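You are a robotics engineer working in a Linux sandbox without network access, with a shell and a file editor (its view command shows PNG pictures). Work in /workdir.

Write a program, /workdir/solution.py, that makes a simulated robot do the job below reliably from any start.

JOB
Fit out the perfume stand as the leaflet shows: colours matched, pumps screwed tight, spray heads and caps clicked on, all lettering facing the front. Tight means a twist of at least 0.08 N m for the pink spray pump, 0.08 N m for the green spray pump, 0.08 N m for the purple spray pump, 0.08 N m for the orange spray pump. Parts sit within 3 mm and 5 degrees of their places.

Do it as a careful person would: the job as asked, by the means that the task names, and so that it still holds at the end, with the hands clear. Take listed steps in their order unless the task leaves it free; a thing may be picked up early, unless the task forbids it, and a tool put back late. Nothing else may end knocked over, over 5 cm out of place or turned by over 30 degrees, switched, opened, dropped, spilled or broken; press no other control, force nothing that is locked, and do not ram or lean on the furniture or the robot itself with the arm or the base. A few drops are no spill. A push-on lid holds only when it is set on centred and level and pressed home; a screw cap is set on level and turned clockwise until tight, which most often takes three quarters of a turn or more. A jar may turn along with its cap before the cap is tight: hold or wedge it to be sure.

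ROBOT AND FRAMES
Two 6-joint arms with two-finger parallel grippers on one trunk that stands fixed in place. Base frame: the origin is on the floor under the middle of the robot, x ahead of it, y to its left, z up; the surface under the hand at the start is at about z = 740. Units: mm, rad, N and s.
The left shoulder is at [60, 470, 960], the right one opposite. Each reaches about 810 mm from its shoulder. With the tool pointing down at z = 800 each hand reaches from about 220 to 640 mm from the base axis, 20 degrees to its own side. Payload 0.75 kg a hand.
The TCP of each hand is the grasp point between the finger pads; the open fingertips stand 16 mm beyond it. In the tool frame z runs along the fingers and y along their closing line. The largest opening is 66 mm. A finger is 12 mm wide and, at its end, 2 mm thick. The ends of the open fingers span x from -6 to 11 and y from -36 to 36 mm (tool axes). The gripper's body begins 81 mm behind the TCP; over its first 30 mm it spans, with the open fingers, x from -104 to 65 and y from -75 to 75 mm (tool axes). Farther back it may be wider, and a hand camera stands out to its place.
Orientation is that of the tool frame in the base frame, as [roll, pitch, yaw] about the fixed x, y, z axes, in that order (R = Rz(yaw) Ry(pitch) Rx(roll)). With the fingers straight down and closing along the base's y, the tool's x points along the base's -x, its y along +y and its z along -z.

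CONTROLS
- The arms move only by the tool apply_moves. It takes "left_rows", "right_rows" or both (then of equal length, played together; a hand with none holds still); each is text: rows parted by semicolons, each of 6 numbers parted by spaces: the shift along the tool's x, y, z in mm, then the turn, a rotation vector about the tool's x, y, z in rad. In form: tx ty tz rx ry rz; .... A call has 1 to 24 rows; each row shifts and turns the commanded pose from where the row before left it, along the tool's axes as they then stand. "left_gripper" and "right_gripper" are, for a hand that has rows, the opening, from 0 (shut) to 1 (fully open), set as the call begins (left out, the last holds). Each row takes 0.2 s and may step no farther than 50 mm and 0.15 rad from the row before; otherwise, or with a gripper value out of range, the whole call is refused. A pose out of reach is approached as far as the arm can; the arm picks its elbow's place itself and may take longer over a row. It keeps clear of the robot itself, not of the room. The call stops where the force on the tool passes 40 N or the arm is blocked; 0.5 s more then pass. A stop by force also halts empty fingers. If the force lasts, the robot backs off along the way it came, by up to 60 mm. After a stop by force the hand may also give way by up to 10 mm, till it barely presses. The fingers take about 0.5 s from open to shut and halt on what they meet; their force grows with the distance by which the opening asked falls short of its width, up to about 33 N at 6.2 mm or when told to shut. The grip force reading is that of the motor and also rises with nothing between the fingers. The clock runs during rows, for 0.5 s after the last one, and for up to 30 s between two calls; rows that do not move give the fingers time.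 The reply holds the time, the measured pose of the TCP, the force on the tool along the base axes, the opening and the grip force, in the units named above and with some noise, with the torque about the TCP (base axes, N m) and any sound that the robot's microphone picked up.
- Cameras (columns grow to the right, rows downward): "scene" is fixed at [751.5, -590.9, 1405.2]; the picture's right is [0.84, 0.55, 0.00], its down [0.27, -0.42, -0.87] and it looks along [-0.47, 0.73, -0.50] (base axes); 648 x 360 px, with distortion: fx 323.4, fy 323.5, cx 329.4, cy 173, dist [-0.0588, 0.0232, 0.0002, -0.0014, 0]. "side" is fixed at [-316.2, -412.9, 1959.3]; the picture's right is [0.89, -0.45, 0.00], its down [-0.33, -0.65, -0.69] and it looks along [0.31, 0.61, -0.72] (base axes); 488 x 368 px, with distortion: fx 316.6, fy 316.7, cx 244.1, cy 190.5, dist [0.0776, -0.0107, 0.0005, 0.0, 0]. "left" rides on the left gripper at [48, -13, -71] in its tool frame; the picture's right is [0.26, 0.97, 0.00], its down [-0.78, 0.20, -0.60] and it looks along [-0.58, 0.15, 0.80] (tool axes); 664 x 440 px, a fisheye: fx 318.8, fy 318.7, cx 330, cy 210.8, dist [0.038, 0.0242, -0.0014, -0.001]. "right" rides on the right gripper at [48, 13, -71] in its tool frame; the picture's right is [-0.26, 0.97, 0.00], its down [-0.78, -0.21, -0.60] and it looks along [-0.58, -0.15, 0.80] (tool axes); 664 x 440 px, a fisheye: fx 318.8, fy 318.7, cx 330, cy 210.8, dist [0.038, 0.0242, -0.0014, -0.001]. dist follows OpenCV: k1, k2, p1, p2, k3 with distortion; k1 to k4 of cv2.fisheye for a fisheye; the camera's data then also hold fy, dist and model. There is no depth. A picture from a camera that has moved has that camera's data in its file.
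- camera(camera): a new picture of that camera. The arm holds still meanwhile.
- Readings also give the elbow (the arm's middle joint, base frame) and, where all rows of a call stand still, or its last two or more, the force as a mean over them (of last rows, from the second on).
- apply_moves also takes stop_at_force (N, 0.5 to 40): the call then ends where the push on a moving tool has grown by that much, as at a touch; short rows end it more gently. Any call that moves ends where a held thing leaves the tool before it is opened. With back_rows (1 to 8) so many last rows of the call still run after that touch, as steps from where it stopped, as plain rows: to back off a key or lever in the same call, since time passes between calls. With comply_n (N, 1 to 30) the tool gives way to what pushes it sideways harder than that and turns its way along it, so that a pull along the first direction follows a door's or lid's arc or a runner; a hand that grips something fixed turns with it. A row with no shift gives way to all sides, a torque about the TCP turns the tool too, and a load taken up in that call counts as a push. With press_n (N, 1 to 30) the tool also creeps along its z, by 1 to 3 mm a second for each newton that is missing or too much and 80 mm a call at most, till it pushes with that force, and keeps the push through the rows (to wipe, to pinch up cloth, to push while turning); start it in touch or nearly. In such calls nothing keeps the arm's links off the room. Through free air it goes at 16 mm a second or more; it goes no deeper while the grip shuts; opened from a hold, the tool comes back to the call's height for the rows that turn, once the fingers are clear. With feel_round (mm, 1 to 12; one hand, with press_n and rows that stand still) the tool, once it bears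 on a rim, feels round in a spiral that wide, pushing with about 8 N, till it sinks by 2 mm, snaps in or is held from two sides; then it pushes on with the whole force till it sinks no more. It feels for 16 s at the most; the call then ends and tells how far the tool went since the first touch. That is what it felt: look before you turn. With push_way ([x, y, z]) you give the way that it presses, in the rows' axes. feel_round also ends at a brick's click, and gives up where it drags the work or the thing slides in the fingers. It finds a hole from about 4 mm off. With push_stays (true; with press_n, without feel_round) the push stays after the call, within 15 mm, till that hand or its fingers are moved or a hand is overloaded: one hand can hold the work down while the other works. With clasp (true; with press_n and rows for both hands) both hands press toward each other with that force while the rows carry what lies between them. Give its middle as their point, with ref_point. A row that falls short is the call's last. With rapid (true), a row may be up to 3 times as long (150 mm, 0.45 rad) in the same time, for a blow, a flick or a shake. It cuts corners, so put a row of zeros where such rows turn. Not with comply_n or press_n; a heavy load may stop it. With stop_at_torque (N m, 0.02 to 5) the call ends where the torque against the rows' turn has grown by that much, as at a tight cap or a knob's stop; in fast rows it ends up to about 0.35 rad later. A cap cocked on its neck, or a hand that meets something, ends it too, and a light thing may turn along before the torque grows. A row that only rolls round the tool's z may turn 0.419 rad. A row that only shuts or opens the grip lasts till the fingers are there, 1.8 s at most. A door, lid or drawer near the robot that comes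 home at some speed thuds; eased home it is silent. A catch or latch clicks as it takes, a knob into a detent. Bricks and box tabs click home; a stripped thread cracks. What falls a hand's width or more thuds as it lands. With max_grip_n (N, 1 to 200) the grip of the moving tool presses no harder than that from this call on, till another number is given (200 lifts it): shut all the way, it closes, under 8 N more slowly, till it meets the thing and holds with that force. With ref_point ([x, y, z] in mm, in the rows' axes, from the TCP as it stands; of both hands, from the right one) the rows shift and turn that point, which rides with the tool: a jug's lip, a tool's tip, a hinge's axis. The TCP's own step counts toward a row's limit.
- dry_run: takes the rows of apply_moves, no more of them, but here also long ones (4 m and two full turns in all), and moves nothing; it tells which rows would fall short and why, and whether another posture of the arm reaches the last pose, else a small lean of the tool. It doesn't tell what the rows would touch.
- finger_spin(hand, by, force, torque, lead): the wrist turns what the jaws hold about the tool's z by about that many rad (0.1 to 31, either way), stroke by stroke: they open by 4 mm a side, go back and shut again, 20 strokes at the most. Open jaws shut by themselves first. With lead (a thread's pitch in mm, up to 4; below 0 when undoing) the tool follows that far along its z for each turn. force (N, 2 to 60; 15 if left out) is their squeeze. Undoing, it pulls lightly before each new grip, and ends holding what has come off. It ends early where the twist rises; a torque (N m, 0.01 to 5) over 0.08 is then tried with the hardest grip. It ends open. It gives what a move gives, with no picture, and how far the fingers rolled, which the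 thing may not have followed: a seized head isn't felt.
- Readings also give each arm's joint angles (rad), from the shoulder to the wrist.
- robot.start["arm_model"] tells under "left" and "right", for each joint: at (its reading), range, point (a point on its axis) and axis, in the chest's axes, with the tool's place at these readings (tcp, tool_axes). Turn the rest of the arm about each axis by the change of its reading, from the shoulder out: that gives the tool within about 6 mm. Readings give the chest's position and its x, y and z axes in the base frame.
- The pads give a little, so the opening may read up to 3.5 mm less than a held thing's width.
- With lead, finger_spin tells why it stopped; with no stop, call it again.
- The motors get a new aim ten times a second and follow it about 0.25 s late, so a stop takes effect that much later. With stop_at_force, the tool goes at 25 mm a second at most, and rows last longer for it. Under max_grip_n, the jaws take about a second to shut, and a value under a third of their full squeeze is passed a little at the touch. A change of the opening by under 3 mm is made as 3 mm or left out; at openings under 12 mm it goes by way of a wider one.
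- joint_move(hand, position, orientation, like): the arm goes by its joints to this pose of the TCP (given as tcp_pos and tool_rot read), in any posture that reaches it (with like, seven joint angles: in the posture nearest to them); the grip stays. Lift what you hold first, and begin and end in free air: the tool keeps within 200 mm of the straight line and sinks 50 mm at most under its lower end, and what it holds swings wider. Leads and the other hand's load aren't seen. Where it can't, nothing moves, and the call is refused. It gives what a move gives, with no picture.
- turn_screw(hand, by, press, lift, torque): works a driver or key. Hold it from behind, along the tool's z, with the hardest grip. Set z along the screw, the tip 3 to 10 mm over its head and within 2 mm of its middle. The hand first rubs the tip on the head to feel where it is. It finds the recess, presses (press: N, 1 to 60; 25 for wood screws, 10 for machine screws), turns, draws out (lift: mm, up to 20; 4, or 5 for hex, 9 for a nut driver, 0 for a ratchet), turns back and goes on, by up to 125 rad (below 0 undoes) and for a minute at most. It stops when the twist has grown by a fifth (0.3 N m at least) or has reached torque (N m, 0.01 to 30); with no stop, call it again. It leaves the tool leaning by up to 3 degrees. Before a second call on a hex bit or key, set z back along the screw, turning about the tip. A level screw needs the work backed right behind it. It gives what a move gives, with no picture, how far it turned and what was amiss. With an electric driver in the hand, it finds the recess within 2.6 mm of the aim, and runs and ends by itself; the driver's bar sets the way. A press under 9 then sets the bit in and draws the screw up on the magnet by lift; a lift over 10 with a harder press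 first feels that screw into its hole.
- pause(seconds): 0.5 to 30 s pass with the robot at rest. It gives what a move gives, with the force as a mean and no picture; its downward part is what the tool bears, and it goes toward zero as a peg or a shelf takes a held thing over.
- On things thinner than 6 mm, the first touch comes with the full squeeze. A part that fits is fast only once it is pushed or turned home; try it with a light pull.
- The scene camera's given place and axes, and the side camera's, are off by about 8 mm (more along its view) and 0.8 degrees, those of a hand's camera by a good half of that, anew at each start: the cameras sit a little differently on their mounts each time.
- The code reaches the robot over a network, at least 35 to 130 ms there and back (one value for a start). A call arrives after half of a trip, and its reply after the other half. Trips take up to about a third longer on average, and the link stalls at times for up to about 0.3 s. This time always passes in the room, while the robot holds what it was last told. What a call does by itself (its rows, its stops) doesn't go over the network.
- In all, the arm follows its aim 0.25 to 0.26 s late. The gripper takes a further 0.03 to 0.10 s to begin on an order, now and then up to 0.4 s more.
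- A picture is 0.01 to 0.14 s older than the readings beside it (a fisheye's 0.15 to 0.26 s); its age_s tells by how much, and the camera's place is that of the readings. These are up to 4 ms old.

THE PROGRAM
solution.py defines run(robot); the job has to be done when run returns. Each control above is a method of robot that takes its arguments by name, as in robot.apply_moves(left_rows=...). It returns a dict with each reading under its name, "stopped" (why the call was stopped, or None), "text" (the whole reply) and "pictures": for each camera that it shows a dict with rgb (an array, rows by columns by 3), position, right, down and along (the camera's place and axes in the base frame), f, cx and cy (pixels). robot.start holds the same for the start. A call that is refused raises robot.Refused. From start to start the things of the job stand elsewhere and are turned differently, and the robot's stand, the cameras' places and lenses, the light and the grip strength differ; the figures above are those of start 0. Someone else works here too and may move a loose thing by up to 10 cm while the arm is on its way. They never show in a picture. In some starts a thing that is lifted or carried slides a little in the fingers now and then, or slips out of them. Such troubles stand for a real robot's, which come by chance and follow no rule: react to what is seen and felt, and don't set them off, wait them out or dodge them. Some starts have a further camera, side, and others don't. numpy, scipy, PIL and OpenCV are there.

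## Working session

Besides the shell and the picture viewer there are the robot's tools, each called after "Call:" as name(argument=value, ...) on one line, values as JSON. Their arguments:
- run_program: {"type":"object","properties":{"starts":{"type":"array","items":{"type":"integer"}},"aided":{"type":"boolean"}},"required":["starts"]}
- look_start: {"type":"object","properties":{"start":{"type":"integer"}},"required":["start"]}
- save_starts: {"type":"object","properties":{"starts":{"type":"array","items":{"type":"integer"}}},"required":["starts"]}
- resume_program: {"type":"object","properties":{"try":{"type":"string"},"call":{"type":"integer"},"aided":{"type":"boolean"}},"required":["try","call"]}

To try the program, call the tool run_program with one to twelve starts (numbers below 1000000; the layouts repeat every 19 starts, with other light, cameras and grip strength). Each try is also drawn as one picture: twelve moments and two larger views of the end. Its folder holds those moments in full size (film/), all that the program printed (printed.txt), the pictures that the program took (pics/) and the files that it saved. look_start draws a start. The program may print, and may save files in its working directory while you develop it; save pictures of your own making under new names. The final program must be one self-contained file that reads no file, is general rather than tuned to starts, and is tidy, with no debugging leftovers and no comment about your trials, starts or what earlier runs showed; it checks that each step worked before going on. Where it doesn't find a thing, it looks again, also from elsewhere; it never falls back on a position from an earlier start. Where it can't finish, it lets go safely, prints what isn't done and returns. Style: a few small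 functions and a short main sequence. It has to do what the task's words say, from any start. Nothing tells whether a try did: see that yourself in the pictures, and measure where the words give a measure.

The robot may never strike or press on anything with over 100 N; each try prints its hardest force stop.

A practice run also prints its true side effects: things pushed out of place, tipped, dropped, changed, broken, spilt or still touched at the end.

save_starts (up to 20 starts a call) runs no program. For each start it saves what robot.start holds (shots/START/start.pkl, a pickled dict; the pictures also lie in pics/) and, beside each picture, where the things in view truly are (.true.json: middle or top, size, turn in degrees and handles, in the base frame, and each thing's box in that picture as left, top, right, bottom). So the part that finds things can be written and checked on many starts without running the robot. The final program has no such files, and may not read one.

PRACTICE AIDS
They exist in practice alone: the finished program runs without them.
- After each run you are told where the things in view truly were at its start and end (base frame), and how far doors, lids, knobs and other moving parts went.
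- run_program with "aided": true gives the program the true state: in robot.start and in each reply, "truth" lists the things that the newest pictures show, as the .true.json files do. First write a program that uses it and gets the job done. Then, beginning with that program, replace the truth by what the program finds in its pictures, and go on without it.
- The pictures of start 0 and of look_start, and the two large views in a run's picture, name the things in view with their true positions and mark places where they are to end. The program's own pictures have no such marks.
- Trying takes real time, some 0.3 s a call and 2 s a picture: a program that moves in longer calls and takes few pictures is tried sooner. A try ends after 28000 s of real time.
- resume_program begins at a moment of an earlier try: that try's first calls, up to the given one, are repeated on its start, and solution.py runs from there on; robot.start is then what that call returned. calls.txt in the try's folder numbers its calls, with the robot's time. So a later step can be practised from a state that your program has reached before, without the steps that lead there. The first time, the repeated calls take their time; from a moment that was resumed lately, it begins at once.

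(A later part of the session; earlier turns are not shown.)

```bash
cd /workdir && cat src/k_main.py src/j_work.py
```

```text
# ---------------------------------------------------------------- the job

def next_part(bench):
    """The part to work on, in the leaflet's order. One that gives trouble waits for the others of its kind.

    A pump that lies on its side is first laid in the open, while the empty stand leaves the hands more room.
    """
    left = [part for part in bench.parts.values() if not part.done() and part.mishaps < 8 and part.moves < 18]
    for part in left:
        if part.kind == 'pump' and part.moves == part.mishaps < 3 and part.pose is not None and part.pose[2, 2] < 0.5:
            return part
    return min(filter(bench.ready_for, left), key=lambda part: (STEPS.index(part.kind), part.mishaps // 2), default=None)


def work_on(bench, part):
    recover(bench)
    search(bench, part)
    if part.pose is None:
        raise Trouble('the %s is not to be seen' % part.name)
    (screw if part.fitted else transfer)(bench, part)


def withdraw(bench):
    recover(bench)
    for arm in bench.arms:
        bench.park(arm)


def attempt(bench, step, *arguments):
    """Does a step, and tells whether it worked."""
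    try:
        step(bench, *arguments)
        return True
    except (Trouble, bench.arms[0].robot.Refused, ValueError, IndexError, cv2.error) as trouble:
        note('TROUBLE', trouble, '' if isinstance(trouble, Trouble) else traceback.format_exc())
        print(trouble)
        bench.upsets += 1
        return False


def run(robot):
    bench = Bench(robot)
    surveyed = any(attempt(bench, survey) for _ in range(2))
    while surveyed and next_part(bench):
        part = next_part(bench)
        part.moves += 1
        part.mishaps += not attempt(bench, work_on, part)
    any(attempt(bench, withdraw) for _ in range(3))
    print('Not done:', ', '.join(part.name for part in bench.parts.values() if not part.done()) or 'nothing')


# ---------------------------------------------------------------- carrying parts to their places

# A place: poses that are all the same to a part; how far above them it meets an opening and how far above them that
# guides it; and the forces that push it home. More than one force means that it has to click.
Place = collections.namedtuple('Place', 'poses entry guided forces')
SEATS = {'bottle': (0, 20, 20, [3]), 'pump': (63, 55, 18, [2]), 'head': (77.7, 6.5, 6.5, [9, 14, 19]),
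         'cap': (59.9, 32, 13, [9, 14, 19]), 'plate': (-9, 27.7, 0, [3])}
NUDGES = ((0, 0), (0, 0), (0.8, 0.3), (-0.8, -0.3), (1.3, -0.5))
THREAD, PITCH, TIGHT = 3 * np.pi, 3.2, 0.15
PLATE_TIP = rad(11)
BRUSH = 9.0  # The slot lies so near the caps that the usual margin round the hand has to be given up there.


def spun(part, pose, rolls=(0, -10, 10)):
    """The poses that differ from this one only by a turn that does not matter."""
    if part.kind not in ROUND:
        return [pose]
    if abs(pose[2, 2]) > 0.97:
        return [pose @ frame(rad(spin) * Z) for spin in range(0, 360, 15)]
    return [pose @ frame((np.arctan2(-pose[2, 0], pose[2, 1]) + roll) * Z) for roll in rad(rolls)]


def tipping(side):
    """The name plate goes in corner first. It is held near its upper end, and pivots there until it is level."""
    pivot = shift(side * PLATE_ASIDE, 0, HANDLES['plate'][0].height)
    return pivot @ frame(-side * PLATE_TIP * Y) @ inv(pivot)


def place_at(part, pose, *way):
    return Place([pose @ tipping(side) for side in (1, -1)] if part.kind == 'plate' else spun(part, pose), *way)


def seat_of(bench, part):
    """Where a part belongs: in the stand, or on the bottle of its colour."""
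    height, *way = SEATS[part.kind]
    base = bench.stand @ (shift(*SLOT) if part.kind == 'plate' else POCKET[part.colour])
    if part.kind in ROUND and bench.parts['bottle', part.colour].fitted:
        base = bench.parts['bottle', part.colour].pose
    return place_at(part, base @ shift(z=height), *way)


def rests_for(bench, part, room):
    """Places to set a part down in between: on the bare table, or in the rack."""
    if part.kind == 'plate':
        return [place_at(part, pose, *SEATS['plate'][1:]) for pose in bench.holder]
    yaws, middle = rad(np.arange(0, 360, 30)), part.body.mean(0) * Z
    standing = [frame(yaw * Z) for yaw in {'bottle': yaws, 'pump': []}.get(part.kind, [0])]
    side_up = np.round(np.arctan2(part.pose[2, 0], part.pose[2, 1]) / (np.pi / 2)) * np.pi / 2
    lying = [frame(yaw * Z) @ frame(rad(100.5 if part.kind == 'pump' else 90) * X) @ frame(side_up * Z) for yaw in yaws
             if part.kind == 'pump' or part.pose[2, 2] < 0.5]
    poses = [shift(*spot - carry(turn, middle) * [1, 1, 0] - carry(turn, part.corners)[:, 2].min() * Z) @ turn
             for spot in bench.bare for turn in standing + lying]
    rests = [place_at(part, pose, 0, 0, [2]) for pose in poses
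             if room.gap(room.wide, shift(z=TRAY_TOP + 8), carry(pose, part.corners[::3]) * [1, 1, 0]) > 0]
    holes = [hole for hole in bench.holes if part.kind == 'pump' and room.gap(room.tight, shift(*hole), 5 * RING) > -5
             and (part is bench.held or norm(hole - part.pose[:3, 3]) > 15)]
    return rests + [place_at(part, shift(*hole), 48, 11, [2]) for hole in holes]


def place_costs(arms, part, handle, grasps, place, room):
    """For each arm and grasp, the cost at each of a place's poses."""
    poses, opening = np.array(place.poses), handle.width + 2 * handle.spare
    level = carry(poses[0], part.body)[:, 2].min() + 0.3
    tools = (poses[None] @ grasps[:, None]).reshape(-1, 4, 4)
    return hand_costs(arms, tools, room, opening, level, max(place.entry + 25, 50)).reshape(len(arms), len(grasps), -1)


def plan(bench, part):
    """The arm, the grasp and the place for the next move of a part. After mishaps, chance helps to choose others."""
    handles, back = HANDLES[part.kind], BRUSH * bench.stand[:3, 1] * (part.kind == 'plate')
    room = Room(bench.floor - 4, bench.furniture() + [solid + back for solid in bench.solids(part)])
    grasps, extras = map(np.array, zip(*(grasps_of(part.kind, handle) for handle in handles)))
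    extras = extras[:, None] + np.random.default_rng(part.moves).uniform(0, 0.6 * min(part.mishaps, 3), (2, extras.shape[1]))

    def costs(place):
        return np.array([place_costs(bench.arms, part, *way, place, room) for way in zip(handles, grasps)])

    start = Place(spun(part, part.pose, range(-40, 41, 10)), 48 * (part.kind == 'pump' and part.pose[2, 2] > 0.9), 0, [])
    index, goal = first_leg(lambda place: (costs(place).min(-1) + extras / 2).ravel(),
                            start, seat_of(bench, part), rests_for(bench, part, room))
    if goal is None:
        lose(part, 'cannot be carried to its place')
    i, j, k = np.unravel_index(index, extras.shape)
    part.pose, pose = (place.poses[costs(place)[i, j, k].argmin()] for place in (start, goal))
    part.handle = handles[i]
    return bench.arms[j], grasps[i, k], goal._replace(poses=[pose])


def reach_round(bench, arm, tool, handle):
    """Lowers the open fingers round a part."""
    opening = handle.width + 2 * handle.spare
    bench.move(arm, shift(z=bench.clearance(tool, max(opening, arm.opening), 20)) @ tool, opening, rest=1)
    for _ in range(4):
        miss = arm.descend(tool, handle.depth * Z, 1.3)
        if norm(miss[:2]) < 2.5 and abs(miss[2]) < 2.2:
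            return
        if miss[2] > 7.5:
            break
        bench.rise(arm, 30)
    raise Blocked('the %s hand did not get to its place' % arm.side)


def squeeze(arm, part, force):
    arm.grip(0, 6, max_grip_n=force)
    note('grip', arm.opening, arm.reply[arm.side + '_gripper_force'])
    if not -2.5 < arm.opening - part.handle.width < 1.5:
        raise Trouble('the fingers did not close well on the ' + part.name)


def pick(bench, arm, part, grasp):
    """Takes a part and lifts it clear."""
    views = bench.look_along(arm, part.pose @ grasp, carry(part.pose, part.body))
    locate(bench, part, views)
    if turn_right_way(views, part, bench.solids(part)) or any(p.pose is None and not p.searches for p in bench.parts.values()):
        raise Trouble('things are not as they seemed')
    reach_round(bench, arm, part.pose @ grasp, part.handle)
    squeeze(arm, part, part.handle.force)
    off = inv(arm.tool()) @ part.pose @ grasp
    bench.held, bench.hold, bench.slid = part, frame(turn_of(off) * Y, off[:3, 3] * [1, 0, 1]) @ inv(grasp), False
    bench.rise(arm)


def let_go(bench, arm):
    part = bench.held
    arm.relax()
    bench.held, part.pose = None, part.pose if part.fitted else arm.tool() @ bench.hold
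    part.last, part.inspected = part.middle(), False
    arm.grip(part.handle.width + (3.6 if part.kind == 'plate' else 2 * part.handle.spare))
    bench.rise(arm, 45)


def lower(bench, arm, place):
    """Lowers the held part into a place and pushes it home. Gives its pose there, or None."""
    part, pose = bench.held, place.poses[0]
    for _ in range(2):
        tool = shift(z=place.entry + 2) @ pose @ inv(bench.hold)
        bench.move(arm, shift(z=max(bench.clearance(tool, arm.opening, 0) - 10, 25)) @ tool, rest=1)
        if measure_hold(bench, [bench.picture(arm)]) < 3:
            break
    heights, tool = carry(pose, part.corners)[:, 2], pose @ inv(bench.hold)
    tip = carry(bench.hold, part.corners[heights < heights.min() + 0.5].mean(0))
    miss = arm.descend(shift(z=place.entry + 2) @ tool, tip, 1 if place.entry else 3)
    if miss[2] > 7.5 or place.entry and norm(miss[:2]) > 2.5:
        return None
    return slot_in(bench, arm, place) if part.kind == 'plate' else press_in(bench, arm, place, tip)


def press_in(bench, arm, place, tip):
    """Goes straight on down. A pump that is nearly home is never drawn back, as it would take its bottle along."""
    pose, forces, clicks, snaps = place.poses[0], place.forces, len(place.forces) > 1, arm.snaps
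    tool, last, home = pose @ inv(bench.hold), 4.5 if clicks else 2, 16 if bench.held.kind == 'pump' else 3
    try:
        for height in np.r_[np.arange(place.entry - 5, last + 3, -12), last] if place.entry else []:
            point = tip if height > place.guided else bench.hold[:3, 3]
            spot = carry(tool if height > place.guided - 6 else arm.tool(), point)
            short = arm.glide(point, np.r_[spot[:2], carry(tool, point)[2] + height])[2]
            if arm.snaps == snaps and short > (4.5 if clicks else 3) and height + short > home:
                forces = []
                break
        for force in forces:
            left = arm.push(tool[2, 3], force)
            if arm.snaps > snaps or not clicks and left < home:
                return pose
            if not -5 < left < 3:
                break
    except Blocked:
        if arm.snaps == snaps:
            raise
    arm.relax()
    return pose if arm.snaps > snaps else None


def slot_in(bench, arm, place):
    """Wags the name plate's low corner down into the slot, feels that it is in, and levels the plate against the slot's end."""
    pose, side = place.poses[0], np.sign(place.poses[0][2, 0])
    tool, grip, ahead = pose @ inv(bench.hold), bench.held.handle.depth * Z, -side * unit(pose[:3, 0] * [1, 1, 0])
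    path = arm.straight(shift(*(place.entry - 13) * Z + ahead) @ tool, 1)
    path[:, 5] += 0.016 * np.arcsin(np.sin(np.linspace(0, 4 * np.pi, len(path) + 1)[1:]))
    arm.follow(path)
    note('wagged', carry(arm.tool(), grip) - carry(tool, grip))
    twists = [arm.roll(angle, 0.025) for angle in (0.04, -0.08, 0.04)]
    note('twists', twists)
    if twists[0] - twists[1] < 0.17:
        pivot, sunk = shift(*grip), max(place.entry - arm.tool()[2, 3] + tool[2, 3], 0)
        bench.hold = pivot @ frame(side * sunk / (60 + PLATE_ASIDE) * bench.hold[:3, 1]) @ inv(pivot) @ bench.hold
        return None
    with contextlib.suppress(Blocked):  # A stiff, outstretched arm is stopped by the slot's end.
        arm.glide(grip, carry(tool, grip) + 11 * Z + 5 * ahead)
        if any(arm.glide(grip, carry(tool, grip) + 3 * Z + press * ahead)[2] < 4.5 for press in (4, 7)):
            arm.push(tool[2, 3], place.forces[0])
    bench.hold = inv(arm.tool()) @ pose @ inv(tipping(side))
    return arm.tool() @ bench.hold


def aim_off(part, tool, attempt):
    """How far to aim beside a seat. The camera sees a held head or cap a little too near, the more so from the side."""
    across = unit(tool[:3, 1] * [1, 1, 0])
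    nearer = (0.4 + 1.4 * max(-tool[2, 0], 0)) * (part.kind in ('head', 'cap'))
    return np.add(NUDGES[attempt], (nearer, 0)) @ [np.cross(Z, across), across]


def seat(bench, arm, place):
    """Puts the held part into its seat, measuring the two afresh before each attempt."""
    part = bench.held
    for attempt in range(len(NUDGES)):
        before, tool = seat_of(bench, part).poses[0], place.poses[0] @ inv(bench.hold)
        views = bench.look_along(arm, shift(z=0.3 * place.entry) @ tool)
        if measure_hold(bench, views) == np.inf and attempt:
            break
        steady = measure_stand(bench, views)
        if steady and part.kind in ROUND:
            confirm_stack(bench, views, part.colour)
        place = place._replace(poses=[seat_of(bench, part).poses[0] @ inv(before) @ place.poses[0]])
        if not steady:
            continue
        nudge = aim_off(part, tool, attempt)
        pose = lower(bench, arm, place._replace(poses=[shift(*nudge) @ place.poses[0]]))
        if pose is not None:
            part.pose, part.fitted, part.turned, part.tight = shift(*-nudge) @ pose, True, 0.0, False
            return let_go(bench, arm)
        arm.relax()
        bench.rise(arm)
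    raise Trouble('the %s does not go into its seat' % part.name)


def set_down(bench, arm, place):
    """Sets the held part down at a rest."""
    if lower(bench, arm, place) is None and (place.entry or arm.tool()[2, 3] > (place.poses[0] @ inv(bench.hold))[2, 3] + 8):
        raise Trouble('the %s does not go into its rest' % bench.held.name)
    let_go(bench, arm)


def transfer(bench, part):
    """Carries a part to its seat, or to a rest from which it gets there more easily."""
    inspect(bench, part)
    arm, grasp, place = plan(bench, part)
    final = any(np.allclose(place.poses[0], pose) for pose in seat_of(bench, part).poses)
    note('TRANSFER', part.name, arm.side, 'lean', np.degrees(np.arccos(-np.array([(p @ grasp)[2, 2] for p in (part.pose, place.poses[0])]).clip(-1, 1))), final, place.poses[0][:3, 3])
    if not final:
        pick(bench, arm, part, grasp)
        set_down(bench, arm, place)
    elif bench.ready_for(part):
        pick(bench, arm, part, grasp)
        seat(bench, arm, place)
        check_seat(bench, arm, part)


def upright_grasp(bench, pump):
    """The arm and the tool pose that are most in line with a pump, with the wrist wound back. Mishaps bend the elbow more."""
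    spot = carry(pump.pose, pump.handle.height * Z)
    for lean in range(15):
        for arm in sorted(bench.arms, key=lambda arm: norm(arm.shoulder - spot) - 100 * (arm in bench.out)):
            joints = arm.solve(leaning(arm, spot, lean) @ down() @ shift(z=-pump.handle.depth))
            tool = arm.tool(np.r_[joints[:5], -2.7])
            if arm.reaches(tool, 0.1) and arm.reaches(shift(z=45) @ tool) and joints[2] > 0.52 + 0.07 * min(pump.mishaps, 3):
                note('SCREW', pump.name, arm.side, lean)
                return arm, tool
    raise Trouble('no hand can turn the ' + pump.name)


def stroke(arm, pump):
    """Turns a pump on with the hardest grip, following its thread. Gives the angle, and the twist that it ends with."""
    angle = np.clip(THREAD + 0.55 - pump.turned if pump.turned < THREAD else 0.7 * (pump.turned - THREAD), 0.38, 5.3)
    sink = np.clip(THREAD - pump.turned, 0, angle) * PITCH / 2 / np.pi
    squeeze(arm, pump, 200)
    begun = arm.joints[5]
    try:
        return angle, arm.roll(angle, 0.23 if angle > 2 else 0.1, sink)
    finally:
        share = (arm.joints[5] - begun) / angle
        pump.turned, pump.pose = pump.turned + share * angle, shift(z=-share * sink) @ pump.pose


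def screw(bench, pump):
    """Turns a pump clockwise, stroke by stroke, until the fingers slip on it at their hardest grip."""
    arm, tool = upright_grasp(bench, pump)
    grasp = shift(*-pump.pose[:3, 3]) @ tool @ shift(-PAD * (THREAD < pump.turned < THREAD + 1.5))
    views = bench.look_along(arm, tool @ frame(2.7 * Z))
    if not measure_stand(bench, views):
        raise Trouble('the stand has been moved')
    confirm_stack(bench, views, pump.colour)
    reach_round(bench, arm, shift(*pump.pose[:3, 3]) @ grasp, pump.handle)
    while True:
        angle, twist = stroke(arm, pump)
        tool = shift(*pump.pose[:3, 3]) @ grasp
        note('stroke', np.degrees(pump.turned), twist, arm.opening, arm.tool()[:3, 3] - tool[:3, 3], arm.reply['text'].partition('heard')[2])
        pump.tight = pump.turned > THREAD and twist > TIGHT
        arm.grip(31)
        if pump.turned > THREAD:
            return bench.rise(arm, 45)
        arm.roll(-angle, 0.41)
        if norm(arm.tool()[:3, 3] - tool[:3, 3]) > 1.5:
            bench.rise(arm)
            reach_round(bench, arm, tool, pump.handle)


def check_seat(bench, arm, part):
    """Looks at a part that has gone in without a click. A bottle with its label the wrong way counts as loose again."""
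    if part.kind == 'plate':
        check_plate(bench, part)
    if part.kind == 'bottle':
        views = [bench.picture(arm)]
        if not measure_stack(bench, views, part.colour):
            views = bench.look_along(arm, shift(z=-30) @ arm.tool())
            measure_stand(bench, views)
            confirm_stack(bench, views, part.colour)
        turn_right_way(views, part, bench.solids(part))
        inspect(bench, part)
        part.fitted = part.pose[:3, 1] @ bench.stand[:3, 1] > 0.9


def put_aside(bench, arm):
    """Sets the held part down nearby. If it has slid deep between the fingers, their tips may come down first."""
    part, room, chance = bench.held, bench.room(), np.random.default_rng(bench.upsets)
    rests = rests_for(bench, part, room)
    for slid in (0, 5, 10, 20):
        grasp = inv(shift(z=slid) @ bench.hold)[None]
        options = [(cost + norm(pose[:3, 3] - arm.tool()[:3, 3]) / 200 + (bench.upsets - 1) * chance.uniform(), place._replace(poses=[pose]))
                   for place in rests
                   for pose, cost in zip(place.poses, place_costs([arm], part, part.handle, grasp, place, room)[0, 0]) if cost < np.inf]
        if options:
            return set_down(bench, arm, min(options, key=lambda option: option[0])[1])
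    raise Trouble('there is no place to set the %s down' % part.name)


def recover(bench):
    """Frees the hand after a mishap: it rises clear, and sets down what it still holds, which then has to be found anew."""
    for arm in list(bench.out) if bench.upsets else []:
        part = bench.held
        arm.relax()
        arm.grip(0 if part else arm.opening + 10, 5)
        if part and arm.opening < min(part.handle.width / 2, 2.5):
            part.pose, part.last, bench.held = None, arm.tool()[:3, 3], None
        bench.rise(arm, np.clip(920 - arm.tool()[2, 3], 0, 30))
        if bench.held:
            put_aside(bench, arm)
            part.pose = None
    bench.upsets = 0
```

```bash
cd /workdir && cat src/e_parts.py src/f_find.py
```

```text
# ---------------------------------------------------------------- the parts and how they look

COLOURS = ('pink', 'green', 'purple', 'orange')
STEPS = ('bottle', 'pump', 'head', 'cap', 'plate')
ROUND = STEPS[1:4]
POCKET = {colour: shift(*middle - 20 * Z) for colour, middle in zip(COLOURS, POCKETS)}
RING = np.column_stack([f(np.arange(32) * np.pi / 16) for f in (np.cos, np.sin, np.zeros_like)])


def drum(radius, low, high, bevel=0.0):
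    return np.vstack([r * RING + z * Z for r, z in ((radius - bevel, low), (radius, low + bevel),
                                                    (radius, high - bevel), (radius - bevel, high))])


def block(x, y, low, high, bevel=0.0):
    half, signs = np.array([x, y, (high - low) / 2]), np.array(list(itertools.product((-1, 1), repeat=3)))
    return np.vstack([signs * (half - bevel * (1 - axis)) for axis in np.eye(3)]) + (low + high) / 2 * Z


# Convex pieces of each kind of part, and whether they are painted. The front is towards -y.
PIECES = {
    'bottle': [(block(15.9, 15.9, 0, 58.2, 1.3), True), (drum(7.5, 58.2, 70, 0.8), False)],
    'pump': [(drum(12.3, 0, 2), True), (drum(9.6, 2, 14.8, 0.7), True), (drum(5, 14.8, 17.8), True),
             (drum(1.9, 17.8, 27, 0.3), False), (drum(3.2, -11, 0), False), (drum(1.5, -48, -11), False)],
    'head': [(drum(6.2, 0, 14.2, 0.5), True)],
    'cap': [(drum(13.1, 0, 39.4, 1.0), True)],
    'plate': [(block(60, 1.5, 0, 22), True)],
}


def outlines(view, pose, pieces, spacing=3.0):
    """Points and tangents on each piece's outline that no other piece hides, and the outlines in pixels."""
    eye = carry(inv(pose), view.eye[:3, 3])
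    chains, polygons = [], []
    for corners, _ in pieces:
        ahead = unit(corners.mean(0) - eye)
        across = unit(np.cross(ahead, (0.6, 0.7, 0.1)))
        flat = (corners - eye) @ np.array([across, np.cross(ahead, across)]).T / ((corners - eye) @ ahead)[:, None]
        hull = cv2.convexHull((flat * 320).astype(np.float32), clockwise=True, returnPoints=False)[:, 0]
        loop = np.r_[hull, hull[0]]
        length = np.r_[0, np.cumsum(norm(np.diff(flat[loop], axis=0), axis=1))] * 320
        at = np.linspace(0, length[-1], int(length[-1] / spacing) + 6, endpoint=False)
        side = np.searchsorted(length, at, 'right') - 1
        edges = corners[loop[side + 1]] - corners[loop[side]]
        points = corners[loop[side]] + edges * ((at - length[side]) / np.diff(length)[side])[:, None]
        chains.append((points, unit(edges)))
        polygons.append(view.project(carry(pose, points)).astype(np.float32))
    seen = []
    for i, (points, tangents) in enumerate(chains):
        keep = np.ones(len(points), bool)
        for j, (corners, painted) in enumerate(pieces):
            low, high = corners[:, 2].min(), corners[:, 2].max()
            behind = (eye[2] > high) if pieces[i][0][:, 2].mean() > high else (eye[2] < low)
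            if j != i and not (behind and painted != pieces[i][1]):
                keep &= np.array([cv2.pointPolygonTest(polygons[j], tuple(map(float, p)), True) < -1.5 for p in polygons[i]])
        seen.append((points[keep], tangents[keep]))
    return seen, polygons


# Name, range of hue, least saturation and least brightness. Later lines overrule earlier ones.
TINTS = (('glare', 0, 360, -1, 240), ('glare', 170, 350, 0.09, 200), ('wood', 24, 60, 0.13, 0), ('gold', 35, 56, 0.43, 0),
         ('pink', 315, 365, 0.24, 0), ('green', 85, 170, 0.24, 0), ('purple', 245, 298, 0.24, 0),
         ('orange', 5, 23, 0.42, 0), ('orange', 5, 31, 0.62, 0), ('orange', 5, 35, 0.43, 215))
PALE_TINTS = (('wood', 45, 90, 0.06, 0), ('green', 125, 185, 0.12, 0), ('purple', 260, 297, 0.12, 0), ('pink', 297, 355, 0.08, 0))
LABEL = {name: i for i, name in enumerate([*COLOURS, 'gold', 'wood', 'grey', 'glare', 'hidden'])}


def sorted_by_tint(colours, white, tints, otherwise):
    hue, saturation, value = np.moveaxis(cv2.cvtColor((colours / white).astype(np.float32), cv2.COLOR_RGB2HSV), -1, 0)
    labels, brightness = np.full(hue.shape, LABEL[otherwise], np.uint8), colours.max(-1)
    saturation[saturation * value < 7] = 0
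    for name, low, high, least, dimmest in tints:
        labels[((hue - low) % 360 < high - low) & (saturation > least) & (brightness > dimmest)] = LABEL[name]
    return labels


def labels_of(colours, white):
    """Sorts pixels by hue and saturation. Overexposed ones have lost the camera's colour cast."""
    labels = sorted_by_tint(colours, white, TINTS, 'grey')
    return np.where(labels == LABEL['glare'], sorted_by_tint(colours, 1, PALE_TINTS, 'glare'), labels)


def white_of(views, stand):
    """The colour that the grey top of the stand has in these pictures."""
    grid = carry(stand, level_grid(np.arange(-115, 115, 3), np.r_[-38, -35, -22, -18, -14, -10, 34, 38], 0))
    colours = np.vstack([image[free] for image, free in (view.from_above(grid) for view in views)])
    return np.median(colours / colours.mean(1, keepdims=True), 0)


def paint_edge(view, colour, painted):
    def strength(profile):
        labels = labels_of(profile, view.arm.white)
        own, other = labels == LABEL[colour], (labels < LABEL['wood']) & (labels != LABEL[colour])
        inside, outside = own[:, :-8] | own[:, 2:-6], own[:, 8:]
        shining = (labels[:, :-8] == LABEL['glare']) & (labels[:, 8:] != LABEL['glare'])
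        gate = np.select([outside, inside, shining], [0.1, 1, 0.7], 0.3) if painted else np.where(own[:, :-8], 0.1, 0.6)
        return np.minimum(any_edge(profile), 0.25 + 0.2 * any_edge(profile)) * gate * ~other[:, :-8]
    return strength


def part_edges(views, colour, *models):
    return lambda pose, reach: [Edges(view, pose, points, tangents, paint_edge(view, colour, painted), reach)
                                for view in views for pieces in models
                                for (points, tangents), (_, painted) in zip(outlines(view, pose, pieces)[0], pieces)
                                if len(points)]


def patch(xs, zs, y):
    return np.array([(x, y, z) for x in xs for z in zs])


def disc(radius):
    return np.vstack([RING[::4] * 0.2, RING[::2] * 0.5, RING[1::2] * 0.75, RING]) * radius


# What tells apart the poses of a part that have the same outline: the step from one such pose to the next and
# their number; then the place, facing and size of the mark (a label, an opening or lettering), and its contrast.
Mark = collections.namedtuple('Mark', 'step count points facing size contrast')
MARKS = {'bottle': Mark(frame(np.pi / 2 * Z), 4, patch(np.linspace(-9, 9, 6), [23, 26, 29, 41, 45, 49], -15.9), -Y, 20, 0),
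         'pump': Mark(np.eye(4), 1, disc(9), -Z, 0, 1),
         'head': Mark(frame(np.pi * X, 14.2 * Z), 2, disc(4), -Z, 8, 0.1),
         'cap': Mark(frame(np.pi * X, 39.4 * Z), 2, disc(10), -Z, 20, 0.14),
         'plate': Mark(frame(np.pi * Z), 2, patch(range(-45, 46), [10.5, 12, 13.5, 15], -1.5), -Y, 8, 0.008)}


class Part:
    """A loose part. Its pose is None until it has been seen."""

    def __init__(self, kind, colour):
        self.kind, self.colour, self.name = kind, colour, '%s %s' % (colour, kind)
        self.pieces, self.mark, self.pose, self.fitted = PIECES[kind], MARKS[kind], None, False
        self.corners = np.vstack([corners for corners, _ in self.pieces])
        self.top = [(block(60, 1.5, 9, 22), True)] if kind == 'plate' else self.pieces[:4]
        self.body = np.vstack([corners for corners, painted in self.top if painted])
        self.evidence, self.inspected, self.last, self.handle = np.zeros(self.mark.count), False, None, None
        self.searches, self.mishaps, self.moves, self.turned, self.tight = 0, 0, 0, 0.0, False

    def done(self):
        return self.fitted and (self.tight or self.kind != 'pump')

    def solids(self):
        return [] if self.pose is None else [carry(self.pose, corners) for corners, _ in self.pieces]

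    def middle(self):
        return carry(self.pose, self.body.mean(0))

    def alike(self):
        return [self.pose @ np.linalg.matrix_power(self.mark.step, k) for k in range(self.mark.count)]


# ---------------------------------------------------------------- finding parts

WORKSPACE = np.array([(170, -560, TABLE + 2), (760, 600, TABLE + 84)])
TRAY_TOP, RACK_TOP, VOXEL = 748.0, 801.0, 4.0


def votes(views, points):
    """For each label and point, in how many pictures the point falls on that label."""
    counts = np.zeros((len(LABEL), len(points)), np.float32)
    for view in views:
        counts[view.labels_at(view.project(points)), np.arange(len(points))] += 1
    return counts


def nearest_views(views, point, count=10):
    """The closest of the pictures that show a point."""
    seeing = [view for view in views if view.labels_at(view.project(point)) != LABEL['hidden']]
    return sorted(seeing, key=lambda view: norm(view.eye[:3, 3] - point))[:count]


def outside(solids, points):
    """How far points lie outside the nearest of some convex solids."""
    faces = [ConvexHull(corners).equations for corners in solids]
    return np.min([(points @ face[:, :3].T + face[:, 3]).max(1) for face in faces], 0, initial=99)


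def voxels(low, high, step):
    return np.stack(np.meshgrid(*[np.arange(a, b, step) for a, b in zip(low, high)]), -1).reshape(-1, 3)


def trust_for(colour):
    """How much each label says about a colour. Glare and other colours may merely hide it."""
    return np.array([{colour: 1, 'wood': 1, 'grey': 1, 'hidden': 0}.get(name, 0.4) for name in LABEL])


def coloured(counts, colour):
    return counts[LABEL[colour]] > 0.45 * trust_for(colour) @ counts + 0.6


def clumps(points, radius, count):
    """The middles of the largest heaps of points, seen from above."""
    middles = []
    while len(points) > 2 and len(middles) < count:
        tree = cKDTree(points[:, :2])
        near, far = (tree.query_ball_point(points[:, :2], r, return_length=True) for r in (radius, 2 * radius))
        densest = points[np.argmax(near - 0.3 * far)]
        heap = norm(points[:, :2] - densest[:2], axis=1) < 1.3 * radius
        middles.append(points[heap].mean(0))
        points = points[norm(points[:, :2] - middles[-1][:2], axis=1) > 1.5 * radius]
    return middles


def postures(kind):
    """The ways in which a part may stand or lie, with the heights of its origin, leaving out those that look alike."""
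    standing = {'bottle': range(0, 90, 15), 'plate': range(0, 180, 3)}.get(kind, [0])
    lying = {'pump': range(0, 360, 20), 'plate': []}.get(kind, range(0, 180, 15))
    floors = np.array([TABLE, TRAY_TOP, STAND_TOP])
    tipped = frame(rad(99 if kind == 'pump' else 90) * X)
    radius = -carry(tipped, PIECES[kind][0][0])[:, 2].min()
    return ([(frame(rad(yaw) * Z), [RACK_TOP] if kind == 'pump' else floors) for yaw in standing]
            + [(frame(rad(yaw) * Z) @ tipped, floors + radius) for yaw in lying])


def likeness(views, part, pose, body, moves=np.zeros((1, 3))):
    """For each move of a pose: how much more of the part's colour lies just inside its outline than just outside."""
    total, weight = np.zeros(len(moves)), np.zeros(len(moves))
    colour = np.array([{part.colour: 1, 'glare': 0.4}.get(name, 0) for name in LABEL])
    trust = trust_for(part.colour)
    body, middle = carry(pose, body), carry(pose, body.mean(0))
    for view in views:
        hull = cv2.convexHull(view.project(body).astype(np.float32))[:, 0]
        loop = np.vstack([hull, hull[:1]])
        length = np.r_[0, np.cumsum(norm(np.diff(loop, axis=0), axis=1))]
        rim = np.column_stack([np.interp(np.arange(36) * length[-1] / 36, length, side) for side in loop.T])
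        out = unit(np.roll(rim, -1, 0) - np.roll(rim, 1, 0))[:, ::-1] * [1, -1]
        rim = rim + (view.project(middle + moves) - view.project(middle))[:, None]
        for gap in np.array([1, 1.5]) + np.array([0.1, 0.3]) * cv2.contourArea(hull) / length[-1]:
            inner, outer = view.labels_at(rim - gap * out), view.labels_at(rim + gap * out)
            seen = trust[inner] * (outer != LABEL['hidden'])
            total, weight = total + (seen * (colour[inner] - colour[outer])).sum(1), weight + seen.sum(1)
    return total / (weight + 20)


def guesses(views, part, points):
    """For each heap of coloured points, the pose in which a part looks most like it. The best comes first."""
    found, size = [], np.ptp(part.body, axis=0).max()
    span = np.linspace(-1, 1, 9) * min(4 + size / 5, 16)
    for middle in clumps(points, size / 2, 10):
        near, tries = nearest_views(views, middle, 8), []
        for turn, heights in postures(part.kind):
            pose = shift(*(middle - carry(turn, part.body.mean(0)))[:2], heights[0]) @ turn
            moves = np.array(list(itertools.product(span, span, np.subtract(heights, heights[0]))))
            scores = likeness(near, part, pose, part.body, moves)
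            tries.append((scores.max(), shift(*moves[scores.argmax()]) @ pose))
        found.append(max(tries, key=lambda guess: guess[0]))
    return [pose for _, pose in sorted(found, key=lambda guess: -guess[0])]


def top_faces(part, pose):
    """A bottle's upper face. It keeps its colour in pictures in which the sides mirror the table."""
    heights = part.body @ pose[2, :3].round()
    return [part.body[heights > heights.max() - 2]] if part.kind == 'bottle' else []


def resemblance(views, part, pose):
    """Above 1 where the pictures clearly show a part at a pose."""
    least = 0.27 if part.kind == 'plate' else 0.42
    return max(likeness(views, part, pose, body)[0] for body in [part.body] + top_faces(part, pose)) / least


def slid_lengthwise(views, pose):
    """Moves the name plate to where the yellow of its upper edge ends. Its outline hardly tells that."""
    slides, steps = np.arange(-16, 16.1, 0.5), 0
    for view, end in itertools.product(views, (1, -1)):
        image, free = view.from_above(carry(pose, np.add.outer(slides, (59 * end, 61 * end))[..., None] * X + 22 * Z))
        steps += free.all(1) * np.maximum((image[:, 0] - image[:, 1]) @ [1, 1, -2], 0)
    return pose @ shift(slides[np.argmax(steps - 0.01 * abs(slides))])


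def refine(views, part, pose, reaches=(10, 7, 5, 3, 2, 2)):
    """Fits a part's outline to the pictures. Gives the pose and the number of points that then lie on edges."""
    tilt, pieces = (0.002, part.top) if abs(pose[2, 2]) > 0.99 else (0.08 if part.kind == 'pump' else 0.01, part.pieces)
    models = [pieces] + [[(face, True), pieces[1]] for face in top_faces(part, pose)]
    pose, edges, _ = fit(part_edges(views, part.colour, *models), pose, [tilt, tilt, 0.12, 4, 4, 1.5], reaches,
                         shift(*carry(pose, part.body.mean(0))))
    return slid_lengthwise(views, pose) if part.kind == 'plate' else pose, sum(marks.hits().sum() for marks in edges)


def reversals(part, pose):
    """The poses of a lying part that only its unpainted pieces tell apart."""
    turns = {'bottle': 2, 'pump': 18}.get(part.kind, 1) if pose[2, 2] < 0.5 else 1
    middle = shift(*carry(pose, part.body.mean(0)))
    return [middle @ frame(2 * np.pi * i / turns * Z) @ inv(middle) @ pose for i in range(turns)]


def recognise(views, part, points):
    """Gives a part the pose at which the pictures show it, or None."""
    part.pose = None
    for guess in guesses(views, part, points)[:2]:
        near = nearest_views(views, carry(guess, part.body.mean(0)), 8)
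        pose = max((refine(near[:5], part, pose, (8, 5, 3)) for pose in reversals(part, guess)), key=lambda found: found[1])[0]
        pose = refine(near, part, pose)[0]
        DBG.append((part.name, round(resemblance(near, part, pose), 2), len(near)))
        if resemblance(near, part, pose) > 1:
            part.pose, part.searches = pose, 0
            part.evidence = expectation(part)
            return


def mottling(part, light):
    """How uneven the light is over a part's mark. Letters make it ripple along the name plate."""
    if part.kind == 'plate':
        along = light.reshape(-1, 4).mean(1)
        return np.median(abs(gaussian_filter1d(along, 1) - gaussian_filter1d(along, 4)))
    plane = np.c_[part.mark.points, np.ones(len(light))]
    return np.std(light - plane @ np.linalg.lstsq(plane, light, rcond=None)[0])


def mark_shows(view, part, pose):
    """From -1 to 1: how surely a picture shows a part's mark where this pose has it."""
    points = carry(pose, part.mark.points)
    towards = view.eye[:3, 3] - points.mean(0)
    facing = unit(towards) @ pose[:3, :3] @ part.mark.facing
    pixels = view.project(points)
    labels = view.labels_at(pixels)
    if facing < 0.2 or (labels == LABEL['hidden']).mean() > 0.1:
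        return 0
    weight, own = min(facing * part.mark.size * 27 / norm(towards), 1) ** 2, labels == LABEL[part.colour]
    if part.kind == 'bottle':
        label = part.mark.points[:, 2] > 35
        return weight * own[~label].mean() ** 2 * (1 - 2 * own[label].mean())
    light = np.log(sample(view.image, pixels[None])[0].mean(1) + 10)
    return weight * (own.mean() > 0.35) * np.clip(2 * mottling(part, light) / part.mark.contrast - 2, -1, 1)


def in_front(view, part, solids):
    """Those solids that may hide a part in a picture."""
    return [solid for solid in solids if norm(solid.mean(0) - view.eye[:3, 3]) < norm(part.middle() - view.eye[:3, 3])]


def turn_right_way(views, part, others):
    """Adds what the pictures tell about a part's mark, and takes the likeliest look-alike pose. Tells if that is another."""
    for view in views:
        clear = view.past(in_front(view, part, others))
        part.evidence += [mark_shows(clear, part, pose) for pose in part.alike()]
    best = np.argmax(part.evidence + 0.01 * (np.arange(part.mark.count) == 0))
    part.pose, part.evidence = part.alike()[best], np.roll(part.evidence, -best)
    return best > 0


def expectation(part):
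    """Before a mark is seen: standing parts are likely upright, and a plate likely faces the robot."""
    likely = {'plate': -X / 4, 'bottle': 0 * X}.get(part.kind, -Z / 2)
    return np.array([pose[:3, :3] @ part.mark.facing @ likely for pose in part.alike()])


def find_parts(views, parts, known, low=WORKSPACE[0], high=WORKSPACE[1]):
    """Looks for parts, the largest first. Known are the solids that they cannot be in, by colour."""
    points = voxels(np.maximum(low, WORKSPACE[0]), np.minimum(high, WORKSPACE[1]), VOXEL)
    counts = votes(views, points)
    for colour in {part.colour for part in parts}:
        left, taken = points[coloured(counts, colour)], list(known.get(colour, []))
        left = left[outside(known[None], left) > 3]
        for part in sorted((part for part in parts if part.colour == colour), key=lambda part: -ConvexHull(part.body).volume):
            clear = [view.past(taken) for view in views]
            left = left[coloured(votes(clear, left), colour)]
            recognise(clear, part, left)
            taken += part.solids()


def find_leaflet(views):
    """The leaflet as a flight of solids. Its dark print lies on a plane that leans away from the robot."""
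    points = voxels((380, -520, TABLE + 30), (900, 620, TABLE + 290), 6.0)
    seen, dark = np.zeros((2, len(points)))
    for view in views:
        light, pixels = view.image.mean(2), view.project(points)
        ink = light < 0.7 * cv2.morphologyEx(light, cv2.MORPH_CLOSE, np.ones((25, 25)))
        column, row = np.clip(pixels + 0.5, 0, np.subtract(light.shape[::-1], 1)).astype(int).T
        seen, dark = seen + view.free[row, column], dark + view.free[row, column] * ink[row, column]
    points = points[(dark > 0.7 * seen + 1) & (points[:, 2] > TABLE + 85)]
    planes = [frame(rad(yaw) * Z, TABLE * Z) @ frame(rad(20) * Y) for yaw in range(-30, 31)]
    depths = [np.sort(carry(inv(plane), points)[:, 0]) for plane in planes]
    crowds = np.array([np.searchsorted(d, d + 8) - np.searchsorted(d, d - 8) for d in depths])
    if not crowds.size or crowds.max() < 30:
        return []
    i, j = np.unravel_index(crowds.argmax(), crowds.shape)
    local = carry(inv(planes[i]), points)
    print_on = np.sort(local[abs(local[:, 0] - depths[i][j]) < 8, 1])
    first = np.argmax(np.searchsorted(print_on, print_on + 410) - np.arange(len(print_on)))
    side = print_on[(print_on >= print_on[first]) & (print_on < print_on[first] + 410)]
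    foot = frame(yaw_of(planes[i]) * Z) @ shift(depths[i][j] / np.cos(rad(20)), (side[0] + side[-1]) / 2)
    DBG.append((crowds.max(), len(points), side[-1] - side[0]))
    half = 235 - (side[-1] - side[0] - 380) / 2
    return [carry(foot, block(70 - 0.18 * z, half, TABLE, TABLE + z + 15) + (64 + 0.18 * z) * X) for z in range(0, 300, 15)]


def bare_table(views):
    """Spots with room round them where the pictures show the bare table."""
    grid = level_grid(np.arange(200, 700, 5.0), np.arange(-450, 551, 5.0), TABLE)
    seen, bare = np.zeros((2, *grid.shape[:2]))
    for view in views:
        labels, light = view.labels_at(view.project(grid)), view.from_above(grid)[0].mean(2)
        bare += np.isin(labels, [LABEL['wood'], LABEL['glare']]) & (light > 0.6 * np.percentile(view.image.mean(2), 85))
        seen += labels != LABEL['hidden']
    spare = 5 * cv2.distanceTransform(np.pad(bare > 0.5 * seen + 0.5, 1).astype(np.uint8), cv2.DIST_L2, 5)[1:-1, 1:-1]
    spots = []
    for point in sorted(grid[spare > 28], key=lambda point: abs(point[1])):
        if all(norm(point - other) > 35 + abs(point[1]) / 5 for other in spots):
            spots.append(point)
    return spots
```

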